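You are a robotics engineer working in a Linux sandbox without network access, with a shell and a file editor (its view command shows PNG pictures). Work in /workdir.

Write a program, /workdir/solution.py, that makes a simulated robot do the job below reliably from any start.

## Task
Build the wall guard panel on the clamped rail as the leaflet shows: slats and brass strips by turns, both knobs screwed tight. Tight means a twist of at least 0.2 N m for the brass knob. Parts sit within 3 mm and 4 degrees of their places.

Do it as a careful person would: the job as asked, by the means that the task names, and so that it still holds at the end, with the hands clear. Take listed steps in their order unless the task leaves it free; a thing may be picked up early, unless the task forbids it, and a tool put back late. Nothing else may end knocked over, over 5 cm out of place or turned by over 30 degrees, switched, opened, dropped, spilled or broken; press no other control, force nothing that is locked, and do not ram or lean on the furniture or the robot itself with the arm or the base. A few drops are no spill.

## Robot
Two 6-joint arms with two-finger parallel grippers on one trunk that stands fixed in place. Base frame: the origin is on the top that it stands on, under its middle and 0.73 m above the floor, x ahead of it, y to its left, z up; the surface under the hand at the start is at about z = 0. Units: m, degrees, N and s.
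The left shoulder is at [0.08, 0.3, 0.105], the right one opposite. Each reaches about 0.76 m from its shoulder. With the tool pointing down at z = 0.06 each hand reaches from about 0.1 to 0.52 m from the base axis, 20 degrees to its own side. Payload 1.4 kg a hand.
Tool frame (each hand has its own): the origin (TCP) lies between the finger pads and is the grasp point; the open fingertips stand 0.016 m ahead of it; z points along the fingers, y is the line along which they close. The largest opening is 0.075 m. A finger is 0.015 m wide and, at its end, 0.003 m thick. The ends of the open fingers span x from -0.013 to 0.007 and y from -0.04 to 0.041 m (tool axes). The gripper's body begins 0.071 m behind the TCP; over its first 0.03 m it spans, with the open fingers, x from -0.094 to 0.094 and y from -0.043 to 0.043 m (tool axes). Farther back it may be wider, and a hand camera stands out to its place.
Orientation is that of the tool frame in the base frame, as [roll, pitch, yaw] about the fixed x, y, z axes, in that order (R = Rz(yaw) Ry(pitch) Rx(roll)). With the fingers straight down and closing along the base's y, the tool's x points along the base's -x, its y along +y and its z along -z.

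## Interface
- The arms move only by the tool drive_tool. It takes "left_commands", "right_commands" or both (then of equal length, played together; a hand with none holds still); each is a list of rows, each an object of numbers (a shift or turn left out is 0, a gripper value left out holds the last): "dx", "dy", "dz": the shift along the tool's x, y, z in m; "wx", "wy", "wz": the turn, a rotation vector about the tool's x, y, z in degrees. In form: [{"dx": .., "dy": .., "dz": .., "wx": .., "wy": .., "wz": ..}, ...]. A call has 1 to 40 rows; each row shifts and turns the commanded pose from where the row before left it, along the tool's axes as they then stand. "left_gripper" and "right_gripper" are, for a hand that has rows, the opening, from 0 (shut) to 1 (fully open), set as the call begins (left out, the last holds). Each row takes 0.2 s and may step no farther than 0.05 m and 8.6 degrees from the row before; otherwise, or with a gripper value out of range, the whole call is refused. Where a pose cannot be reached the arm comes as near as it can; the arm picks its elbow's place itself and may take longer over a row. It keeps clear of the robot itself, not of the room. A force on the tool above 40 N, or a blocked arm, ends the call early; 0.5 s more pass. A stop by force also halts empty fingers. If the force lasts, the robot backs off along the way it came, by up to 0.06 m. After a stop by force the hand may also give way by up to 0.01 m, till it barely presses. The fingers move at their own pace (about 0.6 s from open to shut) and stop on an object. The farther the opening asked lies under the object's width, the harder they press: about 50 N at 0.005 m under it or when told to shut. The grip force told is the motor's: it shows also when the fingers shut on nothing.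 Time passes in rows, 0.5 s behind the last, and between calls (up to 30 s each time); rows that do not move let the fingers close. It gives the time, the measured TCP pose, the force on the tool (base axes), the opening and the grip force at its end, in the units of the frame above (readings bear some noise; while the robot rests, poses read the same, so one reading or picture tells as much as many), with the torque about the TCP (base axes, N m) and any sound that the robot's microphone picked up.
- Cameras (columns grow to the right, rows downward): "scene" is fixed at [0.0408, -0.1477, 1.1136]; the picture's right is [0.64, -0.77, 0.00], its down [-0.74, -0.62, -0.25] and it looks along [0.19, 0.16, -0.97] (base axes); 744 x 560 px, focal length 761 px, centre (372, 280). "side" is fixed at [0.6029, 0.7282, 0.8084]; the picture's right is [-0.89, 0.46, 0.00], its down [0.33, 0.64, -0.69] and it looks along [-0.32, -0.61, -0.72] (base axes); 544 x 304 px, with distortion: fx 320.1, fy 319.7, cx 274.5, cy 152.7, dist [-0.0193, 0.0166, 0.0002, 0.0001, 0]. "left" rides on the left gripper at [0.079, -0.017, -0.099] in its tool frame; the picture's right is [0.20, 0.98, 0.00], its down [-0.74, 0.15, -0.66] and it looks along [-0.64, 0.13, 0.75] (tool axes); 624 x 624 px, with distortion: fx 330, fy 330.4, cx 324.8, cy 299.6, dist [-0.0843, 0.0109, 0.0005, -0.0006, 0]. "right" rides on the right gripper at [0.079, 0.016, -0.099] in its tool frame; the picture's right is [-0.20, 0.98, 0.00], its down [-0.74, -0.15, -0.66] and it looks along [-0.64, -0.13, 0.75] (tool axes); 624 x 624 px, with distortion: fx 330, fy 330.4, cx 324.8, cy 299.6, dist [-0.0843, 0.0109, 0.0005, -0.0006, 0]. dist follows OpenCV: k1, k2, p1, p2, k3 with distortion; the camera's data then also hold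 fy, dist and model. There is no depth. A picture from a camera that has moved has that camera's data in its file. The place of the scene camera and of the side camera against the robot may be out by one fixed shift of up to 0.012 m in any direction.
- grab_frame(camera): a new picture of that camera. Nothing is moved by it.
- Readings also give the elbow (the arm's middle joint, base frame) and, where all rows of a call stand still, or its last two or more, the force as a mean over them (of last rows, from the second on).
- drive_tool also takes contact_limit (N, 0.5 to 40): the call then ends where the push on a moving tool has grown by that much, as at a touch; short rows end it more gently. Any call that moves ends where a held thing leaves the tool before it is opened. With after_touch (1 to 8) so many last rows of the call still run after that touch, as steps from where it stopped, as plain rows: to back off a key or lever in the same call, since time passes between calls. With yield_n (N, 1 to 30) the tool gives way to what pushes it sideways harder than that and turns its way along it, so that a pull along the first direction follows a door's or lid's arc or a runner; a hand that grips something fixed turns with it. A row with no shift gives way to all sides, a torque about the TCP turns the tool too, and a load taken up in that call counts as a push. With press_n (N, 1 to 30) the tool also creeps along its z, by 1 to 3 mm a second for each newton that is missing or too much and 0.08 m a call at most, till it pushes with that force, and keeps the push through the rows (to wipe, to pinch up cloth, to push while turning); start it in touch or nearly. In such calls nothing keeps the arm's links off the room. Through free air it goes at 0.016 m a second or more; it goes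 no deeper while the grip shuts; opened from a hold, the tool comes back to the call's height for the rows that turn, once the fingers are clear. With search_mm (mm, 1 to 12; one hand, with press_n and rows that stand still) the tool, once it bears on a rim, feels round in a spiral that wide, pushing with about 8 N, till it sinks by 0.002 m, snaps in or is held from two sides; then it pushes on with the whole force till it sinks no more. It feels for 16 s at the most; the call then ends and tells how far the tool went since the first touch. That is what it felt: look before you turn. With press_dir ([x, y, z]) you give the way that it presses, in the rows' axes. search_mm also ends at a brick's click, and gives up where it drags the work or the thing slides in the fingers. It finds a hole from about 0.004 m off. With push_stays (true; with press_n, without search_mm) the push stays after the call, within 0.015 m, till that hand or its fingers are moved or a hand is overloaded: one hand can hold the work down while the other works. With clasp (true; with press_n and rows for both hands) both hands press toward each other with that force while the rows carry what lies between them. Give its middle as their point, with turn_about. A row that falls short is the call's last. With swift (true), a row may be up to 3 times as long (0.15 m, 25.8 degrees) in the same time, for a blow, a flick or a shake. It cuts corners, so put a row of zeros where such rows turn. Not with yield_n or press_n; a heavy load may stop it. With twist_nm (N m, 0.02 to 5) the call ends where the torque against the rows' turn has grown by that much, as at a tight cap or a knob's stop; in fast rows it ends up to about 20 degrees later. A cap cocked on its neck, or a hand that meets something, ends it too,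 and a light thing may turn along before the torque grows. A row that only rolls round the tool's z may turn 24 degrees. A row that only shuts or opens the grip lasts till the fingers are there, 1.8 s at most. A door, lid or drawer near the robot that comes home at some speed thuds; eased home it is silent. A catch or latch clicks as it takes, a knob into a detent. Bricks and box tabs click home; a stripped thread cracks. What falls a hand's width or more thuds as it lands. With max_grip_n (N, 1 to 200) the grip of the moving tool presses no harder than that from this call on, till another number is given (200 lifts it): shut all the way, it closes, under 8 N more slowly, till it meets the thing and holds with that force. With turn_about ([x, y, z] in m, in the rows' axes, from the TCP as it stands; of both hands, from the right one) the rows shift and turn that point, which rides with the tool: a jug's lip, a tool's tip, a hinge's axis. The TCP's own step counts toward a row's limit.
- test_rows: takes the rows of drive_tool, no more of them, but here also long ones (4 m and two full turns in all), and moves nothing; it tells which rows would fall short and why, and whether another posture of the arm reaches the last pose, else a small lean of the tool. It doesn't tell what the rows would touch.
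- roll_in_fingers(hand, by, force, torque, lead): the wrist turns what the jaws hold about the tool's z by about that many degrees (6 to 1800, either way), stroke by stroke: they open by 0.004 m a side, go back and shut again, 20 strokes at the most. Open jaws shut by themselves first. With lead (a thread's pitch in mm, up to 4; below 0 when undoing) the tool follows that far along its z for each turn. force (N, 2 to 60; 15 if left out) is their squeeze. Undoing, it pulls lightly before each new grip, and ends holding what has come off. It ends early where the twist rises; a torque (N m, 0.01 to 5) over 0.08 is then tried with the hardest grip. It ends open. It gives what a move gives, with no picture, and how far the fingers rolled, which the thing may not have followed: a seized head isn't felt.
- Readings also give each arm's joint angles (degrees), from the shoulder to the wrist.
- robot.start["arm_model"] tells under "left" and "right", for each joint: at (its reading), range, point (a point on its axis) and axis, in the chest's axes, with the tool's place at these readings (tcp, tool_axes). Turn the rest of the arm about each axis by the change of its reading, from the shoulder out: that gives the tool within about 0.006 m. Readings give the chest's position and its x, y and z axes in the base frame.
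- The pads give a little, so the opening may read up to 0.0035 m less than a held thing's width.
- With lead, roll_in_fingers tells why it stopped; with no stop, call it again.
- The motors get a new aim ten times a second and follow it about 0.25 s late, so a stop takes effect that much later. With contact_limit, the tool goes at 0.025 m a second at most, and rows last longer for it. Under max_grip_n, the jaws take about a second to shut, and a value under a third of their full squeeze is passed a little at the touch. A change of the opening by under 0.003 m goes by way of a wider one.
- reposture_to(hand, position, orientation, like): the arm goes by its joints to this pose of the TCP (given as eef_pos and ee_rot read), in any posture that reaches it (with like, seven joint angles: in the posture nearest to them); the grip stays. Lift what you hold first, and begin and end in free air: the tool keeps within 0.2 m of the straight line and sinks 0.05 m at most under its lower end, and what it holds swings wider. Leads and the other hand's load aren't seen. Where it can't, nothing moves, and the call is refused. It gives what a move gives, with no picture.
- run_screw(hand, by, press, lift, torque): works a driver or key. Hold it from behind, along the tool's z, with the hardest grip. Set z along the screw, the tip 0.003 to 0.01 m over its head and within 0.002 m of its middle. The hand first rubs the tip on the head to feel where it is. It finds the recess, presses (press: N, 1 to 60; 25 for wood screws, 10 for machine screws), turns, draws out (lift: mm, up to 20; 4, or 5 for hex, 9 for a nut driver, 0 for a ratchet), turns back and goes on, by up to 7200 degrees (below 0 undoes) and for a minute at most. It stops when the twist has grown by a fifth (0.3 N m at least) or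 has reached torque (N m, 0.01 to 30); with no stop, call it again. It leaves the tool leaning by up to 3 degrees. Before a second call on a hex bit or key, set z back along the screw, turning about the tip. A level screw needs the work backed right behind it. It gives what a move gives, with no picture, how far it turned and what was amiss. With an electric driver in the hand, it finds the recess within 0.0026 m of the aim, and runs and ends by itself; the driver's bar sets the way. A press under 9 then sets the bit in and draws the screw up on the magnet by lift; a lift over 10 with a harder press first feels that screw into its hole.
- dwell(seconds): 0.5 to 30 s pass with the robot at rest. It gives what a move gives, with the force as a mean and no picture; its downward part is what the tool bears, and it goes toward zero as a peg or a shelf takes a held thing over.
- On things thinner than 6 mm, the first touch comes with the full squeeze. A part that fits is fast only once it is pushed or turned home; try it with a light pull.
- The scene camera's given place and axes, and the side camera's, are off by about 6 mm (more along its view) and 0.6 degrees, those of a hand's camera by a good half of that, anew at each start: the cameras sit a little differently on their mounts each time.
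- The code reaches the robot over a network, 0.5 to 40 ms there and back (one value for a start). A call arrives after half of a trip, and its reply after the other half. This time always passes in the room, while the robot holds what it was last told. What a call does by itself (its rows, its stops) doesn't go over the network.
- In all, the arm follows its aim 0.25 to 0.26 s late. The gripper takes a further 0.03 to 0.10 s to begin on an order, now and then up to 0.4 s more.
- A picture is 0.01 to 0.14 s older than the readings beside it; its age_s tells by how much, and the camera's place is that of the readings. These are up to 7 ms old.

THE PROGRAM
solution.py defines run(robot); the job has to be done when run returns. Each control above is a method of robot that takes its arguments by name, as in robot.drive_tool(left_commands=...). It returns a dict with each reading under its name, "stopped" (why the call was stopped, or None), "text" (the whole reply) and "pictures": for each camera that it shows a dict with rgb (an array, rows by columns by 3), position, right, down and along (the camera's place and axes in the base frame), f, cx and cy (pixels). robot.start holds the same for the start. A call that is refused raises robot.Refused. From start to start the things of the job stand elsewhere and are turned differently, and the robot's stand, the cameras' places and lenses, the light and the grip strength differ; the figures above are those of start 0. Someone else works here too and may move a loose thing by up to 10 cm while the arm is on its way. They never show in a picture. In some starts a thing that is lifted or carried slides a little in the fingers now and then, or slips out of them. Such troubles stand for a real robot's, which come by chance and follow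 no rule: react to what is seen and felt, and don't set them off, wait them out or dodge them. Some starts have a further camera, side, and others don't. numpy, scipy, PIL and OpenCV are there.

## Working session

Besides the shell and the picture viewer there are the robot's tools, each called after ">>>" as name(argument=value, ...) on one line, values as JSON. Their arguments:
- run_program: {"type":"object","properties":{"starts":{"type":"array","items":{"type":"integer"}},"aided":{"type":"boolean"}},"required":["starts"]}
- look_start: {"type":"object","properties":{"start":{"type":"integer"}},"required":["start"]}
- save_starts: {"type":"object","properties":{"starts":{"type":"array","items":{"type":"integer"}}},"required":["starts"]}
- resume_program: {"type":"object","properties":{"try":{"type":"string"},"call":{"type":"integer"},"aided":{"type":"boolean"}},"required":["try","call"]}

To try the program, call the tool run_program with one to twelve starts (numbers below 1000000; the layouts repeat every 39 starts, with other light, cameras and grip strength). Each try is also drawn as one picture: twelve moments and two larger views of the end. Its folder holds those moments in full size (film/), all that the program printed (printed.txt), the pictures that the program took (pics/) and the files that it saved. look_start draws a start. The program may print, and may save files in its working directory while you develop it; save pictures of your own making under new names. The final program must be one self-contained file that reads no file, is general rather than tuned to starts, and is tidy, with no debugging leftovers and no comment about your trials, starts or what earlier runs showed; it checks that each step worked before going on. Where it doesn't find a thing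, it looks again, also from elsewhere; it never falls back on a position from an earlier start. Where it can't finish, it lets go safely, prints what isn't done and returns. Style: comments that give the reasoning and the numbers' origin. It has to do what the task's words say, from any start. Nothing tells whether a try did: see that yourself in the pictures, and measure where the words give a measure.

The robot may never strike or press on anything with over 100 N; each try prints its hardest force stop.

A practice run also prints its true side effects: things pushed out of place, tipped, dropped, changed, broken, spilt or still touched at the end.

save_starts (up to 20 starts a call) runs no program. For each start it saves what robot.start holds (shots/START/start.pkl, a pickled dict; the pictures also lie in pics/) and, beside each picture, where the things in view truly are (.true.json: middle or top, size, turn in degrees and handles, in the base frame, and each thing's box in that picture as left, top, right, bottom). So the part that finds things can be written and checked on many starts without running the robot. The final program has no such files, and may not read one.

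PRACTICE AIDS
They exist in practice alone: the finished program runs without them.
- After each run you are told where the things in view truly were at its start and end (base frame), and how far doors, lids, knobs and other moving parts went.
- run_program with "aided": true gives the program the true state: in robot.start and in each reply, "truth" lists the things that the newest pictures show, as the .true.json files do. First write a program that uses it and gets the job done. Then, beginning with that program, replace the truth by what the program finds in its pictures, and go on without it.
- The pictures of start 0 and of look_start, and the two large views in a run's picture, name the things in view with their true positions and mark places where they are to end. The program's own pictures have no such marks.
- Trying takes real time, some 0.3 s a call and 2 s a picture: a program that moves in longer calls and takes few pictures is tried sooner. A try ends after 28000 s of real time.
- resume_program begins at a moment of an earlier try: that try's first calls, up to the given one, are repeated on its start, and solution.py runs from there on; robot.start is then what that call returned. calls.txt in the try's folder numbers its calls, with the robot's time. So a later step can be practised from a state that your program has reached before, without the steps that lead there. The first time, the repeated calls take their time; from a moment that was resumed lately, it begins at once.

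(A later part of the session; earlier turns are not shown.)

```bash
cd /workdir && ls -la . src dev tmp && cat build.py && cat src/10_base.py src/20_shapes.py
```

```text
.:
total 124
drwxr-xr-x  9 agent agent  4096 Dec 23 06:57 .
drwxr-xr-x 22 root  root   4096 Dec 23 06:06 ..
-rw-r--r--  1 agent agent   508 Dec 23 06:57 build.py
drwxr-xr-x  3 agent agent  4096 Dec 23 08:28 dev
drwxr-xr-x  2 agent agent  4096 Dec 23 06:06 pics
drwxr-xr-x 25 agent agent  4096 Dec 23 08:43 runs
drwxr-xr-x 42 agent agent  4096 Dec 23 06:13 shots
-rw-r--r--  1 agent agent 81266 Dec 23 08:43 solution.py
drwxr-xr-x  2 agent agent  4096 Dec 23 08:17 src
drwxr-xr-x  3 agent agent  4096 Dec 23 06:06 start0
drwxr-xr-x  2 agent agent  4096 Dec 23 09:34 tmp

dev:
total 184
drwxr-xr-x 3 agent agent  4096 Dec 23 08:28 .
drwxr-xr-x 9 agent agent  4096 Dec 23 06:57 ..
drwxr-xr-x 2 agent agent  4096 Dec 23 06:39 __pycache__
-rw-r--r-- 1 agent agent  1205 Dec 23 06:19 e1.py
-rw-r--r-- 1 agent agent  2583 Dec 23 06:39 e2.py
-rw-r--r-- 1 agent agent  2511 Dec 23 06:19 exp.py
-rw-r--r-- 1 agent agent   893 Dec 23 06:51 fx.json
-rw-r--r-- 1 agent agent  8030 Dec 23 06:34 geo.py
-rw-r--r-- 1 agent agent  3717 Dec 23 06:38 kin.py
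-rw-r--r-- 1 agent agent  5408 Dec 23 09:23 lab.py
-rw-r--r-- 1 agent agent  1363 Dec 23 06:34 m1.py
-rw-r--r-- 1 agent agent  5036 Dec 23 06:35 m2.py
-rw-r--r-- 1 agent agent  1407 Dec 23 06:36 m3.py
-rw-r--r-- 1 agent agent  2007 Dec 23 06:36 m4.py
-rw-r--r-- 1 agent agent  1812 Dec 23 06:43 m5.py
-rw-r--r-- 1 agent agent  2338 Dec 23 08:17 note.py
-rw-r--r-- 1 agent agent  1031 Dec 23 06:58 rec.py
-rw-r--r-- 1 agent agent  2682 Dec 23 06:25 sfm.py
-rw-r--r-- 1 agent agent 84832 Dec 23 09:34 sol.py
-rw-r--r-- 1 agent agent  1044 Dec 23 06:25 vis0.py
-rw-r--r-- 1 agent agent  1929 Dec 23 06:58 x1.py
-rw-r--r-- 1 agent agent   770 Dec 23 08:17 x2.py
-rw-r--r-- 1 agent agent  1064 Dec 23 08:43 x3.py

src:
total 108
drwxr-xr-x 2 agent agent  4096 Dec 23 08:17 .
drwxr-xr-x 9 agent agent  4096 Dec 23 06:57 ..
-rw-r--r-- 1 agent agent  3445 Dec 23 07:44 10_base.py
-rw-r--r-- 1 agent agent  8819 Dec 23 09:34 20_shapes.py
-rw-r--r-- 1 agent agent 16363 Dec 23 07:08 30_vision.py
-rw-r--r-- 1 agent agent  9523 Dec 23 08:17 35_search.py
-rw-r--r-- 1 agent agent 13113 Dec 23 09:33 40_arm.py
-rw-r--r-- 1 agent agent  5544 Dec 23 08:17 50_space.py
-rw-r--r-- 1 agent agent 14988 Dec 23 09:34 55_plan.py
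-rw-r--r-- 1 agent agent  7363 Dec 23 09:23 60_bench.py
-rw-r--r-- 1 agent agent  5674 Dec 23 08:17 70_job.py

tmp:
total 24264
drwxr-xr-x 2 agent agent    4096 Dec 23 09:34 .
drwxr-xr-x 9 agent agent    4096 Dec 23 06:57 ..
-rw-r--r-- 1 agent agent   93686 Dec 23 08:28 D19.pkl
-rw-r--r-- 1 agent agent 2980291 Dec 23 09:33 a.png
-rw-r--r-- 1 agent agent 3387233 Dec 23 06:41 b.png
-rw-r--r-- 1 agent agent 4012986 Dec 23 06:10 c.png
-rw-r--r-- 1 agent agent    1211 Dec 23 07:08 c1.py
-rw-r--r-- 1 agent agent     816 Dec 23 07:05 c2.py
-rw-r--r-- 1 agent agent    2010 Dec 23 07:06 c3.py
-rw-r--r-- 1 agent agent    2356 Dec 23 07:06 c4.py
-rw-r--r-- 1 agent agent    4662 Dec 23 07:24 cal17.pkl
-rw-r--r-- 1 agent agent    4662 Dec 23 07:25 cal19.pkl
-rw-r--r-- 1 agent agent    4662 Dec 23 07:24 cal20.pkl
-rw-r--r-- 1 agent agent    4662 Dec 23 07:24 cal21.pkl
-rw-r--r-- 1 agent agent    4662 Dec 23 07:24 cal24.pkl
-rw-r--r-- 1 agent agent    4662 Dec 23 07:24 cal25.pkl
-rw-r--r-- 1 agent agent    4662 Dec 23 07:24 cal3.pkl
-rw-r--r-- 1 agent agent    4662 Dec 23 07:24 cal33.pkl
-rw-r--r-- 1 agent agent    4662 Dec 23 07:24 cal36.pkl
-rw-r--r-- 1 agent agent    4662 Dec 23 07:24 cal38.pkl
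-rw-r--r-- 1 agent agent    4662 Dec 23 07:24 cal4.pkl
-rw-r--r-- 1 agent agent    4662 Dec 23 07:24 cal7.pkl
-rw-r--r-- 1 agent agent    1316 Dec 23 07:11 d1.py
-rw-r--r-- 1 agent agent    1205 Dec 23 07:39 d2.py
-rw-r--r-- 1 agent agent     473 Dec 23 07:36 d3.py
-rw-r--r-- 1 agent agent    1925 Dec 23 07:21 d4.py
-rw-r--r-- 1 agent agent     748 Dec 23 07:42 d5.py
-rw-r--r-- 1 agent agent     826 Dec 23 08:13 d6.py
-rw-r--r-- 1 agent agent     978 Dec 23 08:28 f1.py
-rw-r--r-- 1 agent agent     321 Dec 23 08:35 f2.py
-rw-r--r-- 1 agent agent    1061 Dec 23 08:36 f3.py
-rw-r--r-- 1 agent agent     385 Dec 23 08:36 f4.py
-rw-r--r-- 1 agent agent    1626 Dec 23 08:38 f5.py
-rw-r--r-- 1 agent agent    1876 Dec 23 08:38 f6.py
-rw-r--r-- 1 agent agent     604 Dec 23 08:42 f7.py
-rw-r--r-- 1 agent agent    1200 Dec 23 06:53 fr.py
-rw-r--r-- 1 agent agent    1488 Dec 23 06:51 fx.py
-rw-r--r-- 1 agent agent     458 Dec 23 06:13 list.py
-rw-r--r-- 1 agent agent     633 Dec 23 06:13 list2.py
-rw-r--r-- 1 agent agent    6971 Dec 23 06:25 mask.png
-rw-r--r-- 1 agent agent 3468125 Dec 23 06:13 o0.png
-rw-r--r-- 1 agent agent    1680 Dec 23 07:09 o1
-rw-r--r-- 1 agent agent 3428252 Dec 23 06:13 o1.png
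-rw-r--r-- 1 agent agent    2920 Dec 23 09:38 o1.txt
-rw-r--r-- 1 agent agent 3519255 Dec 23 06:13 o2.png
-rw-r--r-- 1 agent agent    2506 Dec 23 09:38 o2.txt
-rw-r--r-- 1 agent agent 3449255 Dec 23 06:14 o3.png
-rw-r--r-- 1 agent agent    1035 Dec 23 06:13 ortho.py
-rw-r--r-- 1 agent agent    2706 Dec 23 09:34 p1.py
-rw-r--r-- 1 agent agent    1062 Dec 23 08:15 p2.py
-rw-r--r-- 1 agent agent    2127 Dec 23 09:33 p3.py
-rw-r--r-- 1 agent agent    2619 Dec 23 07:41 parts17.pkl
-rw-r--r-- 1 agent agent    2619 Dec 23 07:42 parts19.pkl
-rw-r--r-- 1 agent agent    2619 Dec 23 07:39 parts20.pkl
-rw-r--r-- 1 agent agent    2455 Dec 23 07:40 parts21.pkl
-rw-r--r-- 1 agent agent    2619 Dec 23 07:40 parts24.pkl
-rw-r--r-- 1 agent agent    2619 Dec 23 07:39 parts25.pkl
-rw-r--r-- 1 agent agent    2619 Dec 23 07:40 parts3.pkl
-rw-r--r-- 1 agent agent    2619 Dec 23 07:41 parts33.pkl
-rw-r--r-- 1 agent agent    2619 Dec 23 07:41 parts36.pkl
-rw-r--r-- 1 agent agent    2619 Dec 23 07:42 parts38.pkl
-rw-r--r-- 1 agent agent    2619 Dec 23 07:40 parts4.pkl
-rw-r--r-- 1 agent agent    2619 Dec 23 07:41 parts7.pkl
-rw-r--r-- 1 agent agent   16381 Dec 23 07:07 pose17.pkl
-rw-r--r-- 1 agent agent   16381 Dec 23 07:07 pose19.pkl
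-rw-r--r-- 1 agent agent   16381 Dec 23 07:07 pose20.pkl
-rw-r--r-- 1 agent agent   16381 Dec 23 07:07 pose21.pkl
-rw-r--r-- 1 agent agent   16381 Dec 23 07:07 pose24.pkl
-rw-r--r-- 1 agent agent   16381 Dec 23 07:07 pose25.pkl
-rw-r--r-- 1 agent agent   16381 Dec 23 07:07 pose3.pkl
-rw-r--r-- 1 agent agent   16381 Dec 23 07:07 pose33.pkl
-rw-r--r-- 1 agent agent   16381 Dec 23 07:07 pose36.pkl
-rw-r--r-- 1 agent agent   16381 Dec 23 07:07 pose38.pkl
-rw-r--r-- 1 agent agent   16381 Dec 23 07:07 pose4.pkl
-rw-r--r-- 1 agent agent   16381 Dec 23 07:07 pose7.pkl
-rw-r--r-- 1 agent agent     302 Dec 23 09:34 short.py
-rw-r--r-- 1 agent agent    3235 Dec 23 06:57 sv.py
-rw-r--r-- 1 agent agent     676 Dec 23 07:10 t1.py
-rw-r--r-- 1 agent agent     757 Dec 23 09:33 w1.py
-rw-r--r-- 1 agent agent    1480 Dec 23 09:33 w2.py
"""python build.py [devmodule]: joins src/*.py into solution.py; with a dev module the dev run() is appended."""
import glob,sys
s=''.join(open(f).read() for f in sorted(glob.glob('/workdir/src/*.py')))
open('/workdir/dev/sol.py','w').write(s)
if len(sys.argv)>1:
    if sys.argv[1]=='-': sys.exit()
    s="import os; os.environ['OMP_NUM_THREADS']=os.environ['OPENBLAS_NUM_THREADS']='1'\n"+s+'\n\n'+''.join(open(f'/workdir/dev/{m}.py').read() for m in sys.argv[1:])
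open('/workdir/solution.py','w').write(s)
"""Builds the wall guard panel on the clamped rail, in the leaflet's order: two stiles, slats and
brass strips by turns, the top rail, two knobs.

The fits are about a millimetre, while the arms' readings are off by millimetres and degrees. So
the program first calibrates arms and cameras on the clamped rail, finds the loose parts, and then
measures each part once more before it is taken, in the hand before it goes in, and in its place.
All measuring is one operation: shapes of known size are aligned with the edges in the pictures.

Units are m, rad, N and s. A pose is a 4 x 4 matrix; a small change of pose is a rotation vector
about the pose's own origin followed by a shift, both in the base's axes.
"""
import cv2
import numpy as np
from scipy import linalg, ndimage, sparse
from scipy.spatial import ConvexHull
from scipy.spatial.distance import cdist
from scipy.spatial.transform import Rotation

MM = 0.001
DEG = np.pi / 180
RANDOM = np.random.default_rng(0)


class Setback(Exception):
    """A step did not work out; the text says how."""


# ---------------------------------------------------------------------------------------- poses

def pose(axes, origin):
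    """Pose(s) from rotation matrices and positions."""
    axes, origin = np.asarray(axes, float), np.asarray(origin, float)
    result = np.zeros(np.broadcast_shapes(axes.shape[:-2], origin.shape[:-1]) + (4, 4))
    result[..., :3, :3], result[..., :3, 3], result[..., 3, 3] = axes, origin, 1
    return result


def shift(x=0.0, y=0.0, z=0.0):
    return pose(np.eye(3), np.stack(np.broadcast_arrays(x, y, z), -1))


def spin(axis, angle):
    """Turn(s) about 'x', 'y' or 'z'."""
    i, j = {'x': (1, 2), 'y': (2, 0), 'z': (0, 1)}[axis]
    result = np.tile(np.eye(4), np.shape(angle) + (1, 1))
    result[..., i, i] = result[..., j, j] = np.cos(angle)
    result[..., j, i] = np.sin(angle)
    result[..., i, j] = -np.sin(angle)
    return result


def inv(T):
    axes = np.swapaxes(T[..., :3, :3], -1, -2)
    return pose(axes, -(axes @ T[..., :3, 3:])[..., 0])


def apply(T, points):
    """Points (n, 3) carried by pose(s) T."""
    return points @ np.swapaxes(T[..., :3, :3], -1, -2) + T[..., None, :3, 3]


def nudge(T, change):
    change = np.asarray(change, float)
    return pose(Rotation.from_rotvec(change[..., :3]).as_matrix() @ T[..., :3, :3],
                T[..., :3, 3] + change[..., 3:])


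def offset(T, start):
    """The change that leads from start to T."""
    turned = T[..., :3, :3] @ np.swapaxes(start[..., :3, :3], -1, -2)
    return np.concatenate([Rotation.from_matrix(turned).as_rotvec(), T[..., :3, 3] - start[..., :3, 3]], -1)


def between(start, end, step=5 * MM, angle=2 * DEG):
    """Poses on the straight way, the start left out."""
    change = offset(end, start)
    count = int(np.ceil(max(norm(change[3:]) / step, norm(change[:3]) / angle, 1)))
    return nudge(start, np.outer(np.arange(1, count + 1) / count, change))


def norm(vectors):
    return np.linalg.norm(vectors, axis=-1)


def unit(vectors):
    return vectors / norm(vectors)[..., None]


def grid(*axes):
    """All combinations of the values, one to a row."""
    return np.stack(np.meshgrid(*axes, indexing='ij'), -1).reshape(-1, len(axes))


def spread(turn, move):
    """Covariance of a change of pose from its standard deviations (one for all axes, or three)."""
    return np.diag(np.r_[np.broadcast_to(turn, 3), np.broadcast_to(move, 3)] ** 2)


# --------------------------------------------------------------------------------------- shapes
# Sizes are those of the kit and its jig, measured from calibrated close-ups, and are given in mm.

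PLAIN, TEAK, BRASS, TAN, HOLE, PAPER = range(6)
WARMTH = np.array([0, 2, 2, 1, 2, 0])       # how far each is from the table's grey towards orange


class Hull:
    """A convex piece of a shape."""

    def __init__(self, corners, material):
        hull = ConvexHull(np.asarray(corners) * MM)
        self.corners, self.material = hull.points[hull.vertices], material
        self.planes = hull.equations[np.unique(hull.equations.round(6) + 0.0, axis=0, return_index=True)[1]]
        on = np.abs(self.corners @ self.planes[:, :3].T + self.planes[:, 3]) < 1e-6
        i, j = np.nonzero(np.triu(on.astype(int) @ on.T >= 2, 1))
        self.edges = np.stack([self.corners[i], self.corners[j]], 1)

    def hit(self, origin, rays):
        """Where the rays enter (inf for a miss) and the normal there."""
        slope = rays @ self.planes[:, :3].T
        slope = np.where(np.abs(slope) < 1e-12, 1e-12, slope)
        reach = -(self.planes[:, :3] @ origin + self.planes[:, 3]) / slope
        entries = np.where(slope < 0, reach, -np.inf)
        entry, leave = entries.max(1), np.where(slope > 0, reach, np.inf).min(1)
        return np.where((entry < leave) & (entry > 0), entry, np.inf), self.planes[entries.argmax(1), :3]

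    def outline(self, origin):
        return self.edges


def block(x, y, z, material):
    return Hull(grid(x, y, z), material)


class Round:
    """An upright cylinder as a piece of a shape."""

    def __init__(self, x, y, radius, z, material):
        self.centre, self.radius, self.z = np.array([x, y]) * MM, radius * MM, np.array(z) * MM
        self.material = material
        self.corners = grid([x - radius, x + radius], [y - radius, y + radius], z) * MM
        # The rims as 16 chords, drawn 1.3 % wider so that on average they lie on the circle.
        ring = self.around(np.linspace(0, 2 * np.pi, 17), 1.013)
        self.rims = np.concatenate([np.stack([ring[:-1, k], ring[1:, k]], 1) for k in (0, 1)])

    def around(self, angles, scale=1.0):
        """Lines along the side, at these angles."""
        xy = self.centre + scale * self.radius * np.c_[np.cos(angles), np.sin(angles)]
        return np.stack([np.c_[xy, np.full(len(xy), z)] for z in self.z], 1)

    def hit(self, origin, rays):
        start = origin[:2] - self.centre
        a, b = (rays[:, :2] ** 2).sum(1) + 1e-12, rays[:, :2] @ start
        root = np.sqrt(np.maximum(b * b - a * (start @ start - self.radius ** 2), 0))
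        rise = np.where(np.abs(rays[:, 2]) < 1e-9, 1e-9, rays[:, 2])
        caps = (self.z - origin[2]) / rise[:, None]
        side, cap = (-b - root) / a, caps.min(1)
        entry = np.maximum(side, cap)
        normal = np.where((cap > side)[:, None], np.outer(-np.sign(rise), [0, 0, 1]),
                          np.c_[(start + side[:, None] * rays[:, :2]) / self.radius, 0 * rise])
        return np.where((entry < np.minimum((root - b) / a, caps.max(1))) & (entry > 0), entry, np.inf), normal

    def outline(self, origin):
        start = origin[:2] - self.centre
        if norm(start) < 1.05 * self.radius:
            return self.rims
        angles = np.arctan2(start[1], start[0]) + np.array([-1, 1]) * np.arccos(self.radius / norm(start))
        return np.concatenate([self.rims, self.around(angles)])


def box_distance(points, box):
    """Distance from a box that is given by its three ranges; negative inside."""
    beyond = np.maximum(box[..., 0] - points, points - box[..., 1])
    return norm(np.maximum(beyond, 0)) + np.minimum(beyond.max(-1), 0)


class Kind:
    """A shape: the pieces that cameras see, and the boxes that the arms keep clear of."""

    def __init__(self, name, pieces, boxes=None):
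        self.name, self.pieces, self.material = name, pieces, pieces[0].material
        corners = np.concatenate([piece.corners for piece in pieces])
        self.corners = grid(*zip(corners.min(0), corners.max(0)))
        self.boxes = np.array(boxes) * MM if boxes else np.stack([corners.min(0), corners.max(0)], 1)[None]
        self.box_corners = np.array([grid(*box) for box in self.boxes])
        self.half = self.boxes[0, :, 1]


class Body:
    """A thing in the room. A part counts as built in once it has been seen in its place."""

    def __init__(self, kind, T):
        self.kind, self.T, self.built = kind, T, False

    def distance(self, points):
        local = apply(inv(self.T), points)
        return np.min([box_distance(local, box) for box in self.kind.boxes], 0)

    def doubt(self, sway, move):
        """Covariance of its pose when, about its own axes, its ends may sway and its middle move by so much."""
        levers = np.maximum(np.roll(self.kind.half, 1), np.roll(self.kind.half, 2))
        if self.kind.half[0] > 0.1:     # a bar lies on one of its faces, so it is not free to roll
            levers[0] = levers[1]
        axes = linalg.block_diag(self.T[:3, :3], self.T[:3, :3])
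        return axes @ spread(sway / levers, move) @ axes.T


def stile_pieces():
    """The groove, 8 deep and 11 wide, faces +x and is flared to 18 at both ends; the bore is 3 off centre."""
    cheeks = [Hull([[x, side * y, end * z] for x in (10, 17.8) for end in (1, -1)
                    for y, z in ((13.8, 75.8), (9, 75.8), (5.5, 70))], TEAK) for side in (1, -1)]
    bore = [Round(-3, 0, 4.7, (end * 75.8, end * 75.85), HOLE) for end in (1, -1)]
    return [block((-17.8, 10), (-13.8, 13.8), (-75.8, 75.8), TEAK)] + cheeks + bore


def jig_kind():
    """The clamped rail (along y, its middle on the table at the origin) and all that is fixed around it.
    What stands on the table seems to begin 1 mm above it, where its shadow ends."""
    pieces = [block((-20.6, 20.6), (-149.6, 149.6), (1, 22.2), TEAK), block((-133.4, -97.7), (-130, 130), (1, 5.6), TAN)]
    boxes = [((-21, 21), (-150, 150), (0, 22)), ((-133, -97), (-130, 130), (0, 6))]
    for side in (1, -1):
        def across(near, far):
            return sorted((side * near, side * far))

        pieces += [Round(0, side * 128, 3.5, (22, 203), BRASS), block((-17, 17), across(144, 146.5), (22, 33), BRASS)]
        boxes += [((-4, 4), across(124, 132), (0, 204)),                # rod
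                  ((-18, 18), across(104, 147), (0, 34)),               # socket
                  ((-45, 45), across(58, 82), (0, 3)),                  # clamps
                  ((-24, 24), across(58, 82), (0, 18)),
                  ((-119, -111), across(101, 109), (0, 24))]            # peg of the holder
        for other in (1, -1):
            rack = (other * 75 - 28.4, other * 75 - 11.8), across(192.5, 368.5)
            pieces += [block((other * 15, other * 16.5), across(104.3, 144), (22, 33.3), BRASS),
                       block((other * 23.4, other * 44), across(58, 82), (2.2, 2.5), PLAIN),
                       block(*rack, (1.6, 4.9), TAN)]
            boxes.append(rack + ((0, 13),))
    return Kind('clamped rail', pieces, boxes)


def bar(name, length, width, height, material, *holes):
    """Rounded corners make a bar look 0.3 mm slimmer on each side than it is."""
    half = np.array([length, width, height]) / 2
    return Kind(name, [block(*np.outer(half - 0.3, [-1, 1]), material), *holes], [np.outer(half, [-1, 1])])


def furniture(name, *boxes):
    return Kind(name, [block(*box, PLAIN) for box in boxes], boxes)


JIG = jig_kind()
TABLE = furniture('table', ((-900, 900), (-900, 1500), (-99, 0)))
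# From the rail's middle: the walls to the right and behind, and the things of the job to the left.
ROOM = furniture('room', ((-900, 900), (-900, -486), (0, 1500)), ((375, 900), (-900, 1500), (0, 1500)),
                 ((-110, 30), (468, 540), (0, 24)), ((-250, 340), (535, 1500), (0, 60)), ((140, 340), (640, 1500), (0, 300)))
PANEL = furniture('finished panel', ((-16, 16), (-150, 150), (0, 194)))
LEAFLET = furniture('leaflet', ((0, 60), (-330, 330), (0, 360)))
STILE = Kind('stile', stile_pieces())
SLAT = bar('slat', 228, 10, 18, TEAK)
STRIP = bar('brass strip', 228, 10, 12, BRASS)
RAIL = bar('top rail', 300, 32, 18, TEAK, *[Round(x, 0, 4.7, (end * 8.7, end * 8.75), HOLE)
                                            for x in (128, -128) for end in (1, -1)])
KNOB = Kind('knob', [Round(0, 0, 13, (-10, 4), BRASS), Round(0, 0, 8, (4, 10), BRASS)])
KIT = {STILE: 2, SLAT: 5, STRIP: 5, RAIL: 1, KNOB: 2}


def ball_chain(kind):
    """Balls (x, y, z, radius) that cover a part."""
    half = np.sort(kind.half)
    end = np.where(kind.half == half[2], half[2] - half[0] / 2, 0) * (half[2] > 0.05)
    count = int(2 * norm(end) / half[1]) + 1
    return np.c_[np.linspace(-end, end, count), np.full(count, 1.05 * norm(half[:2]))]
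```

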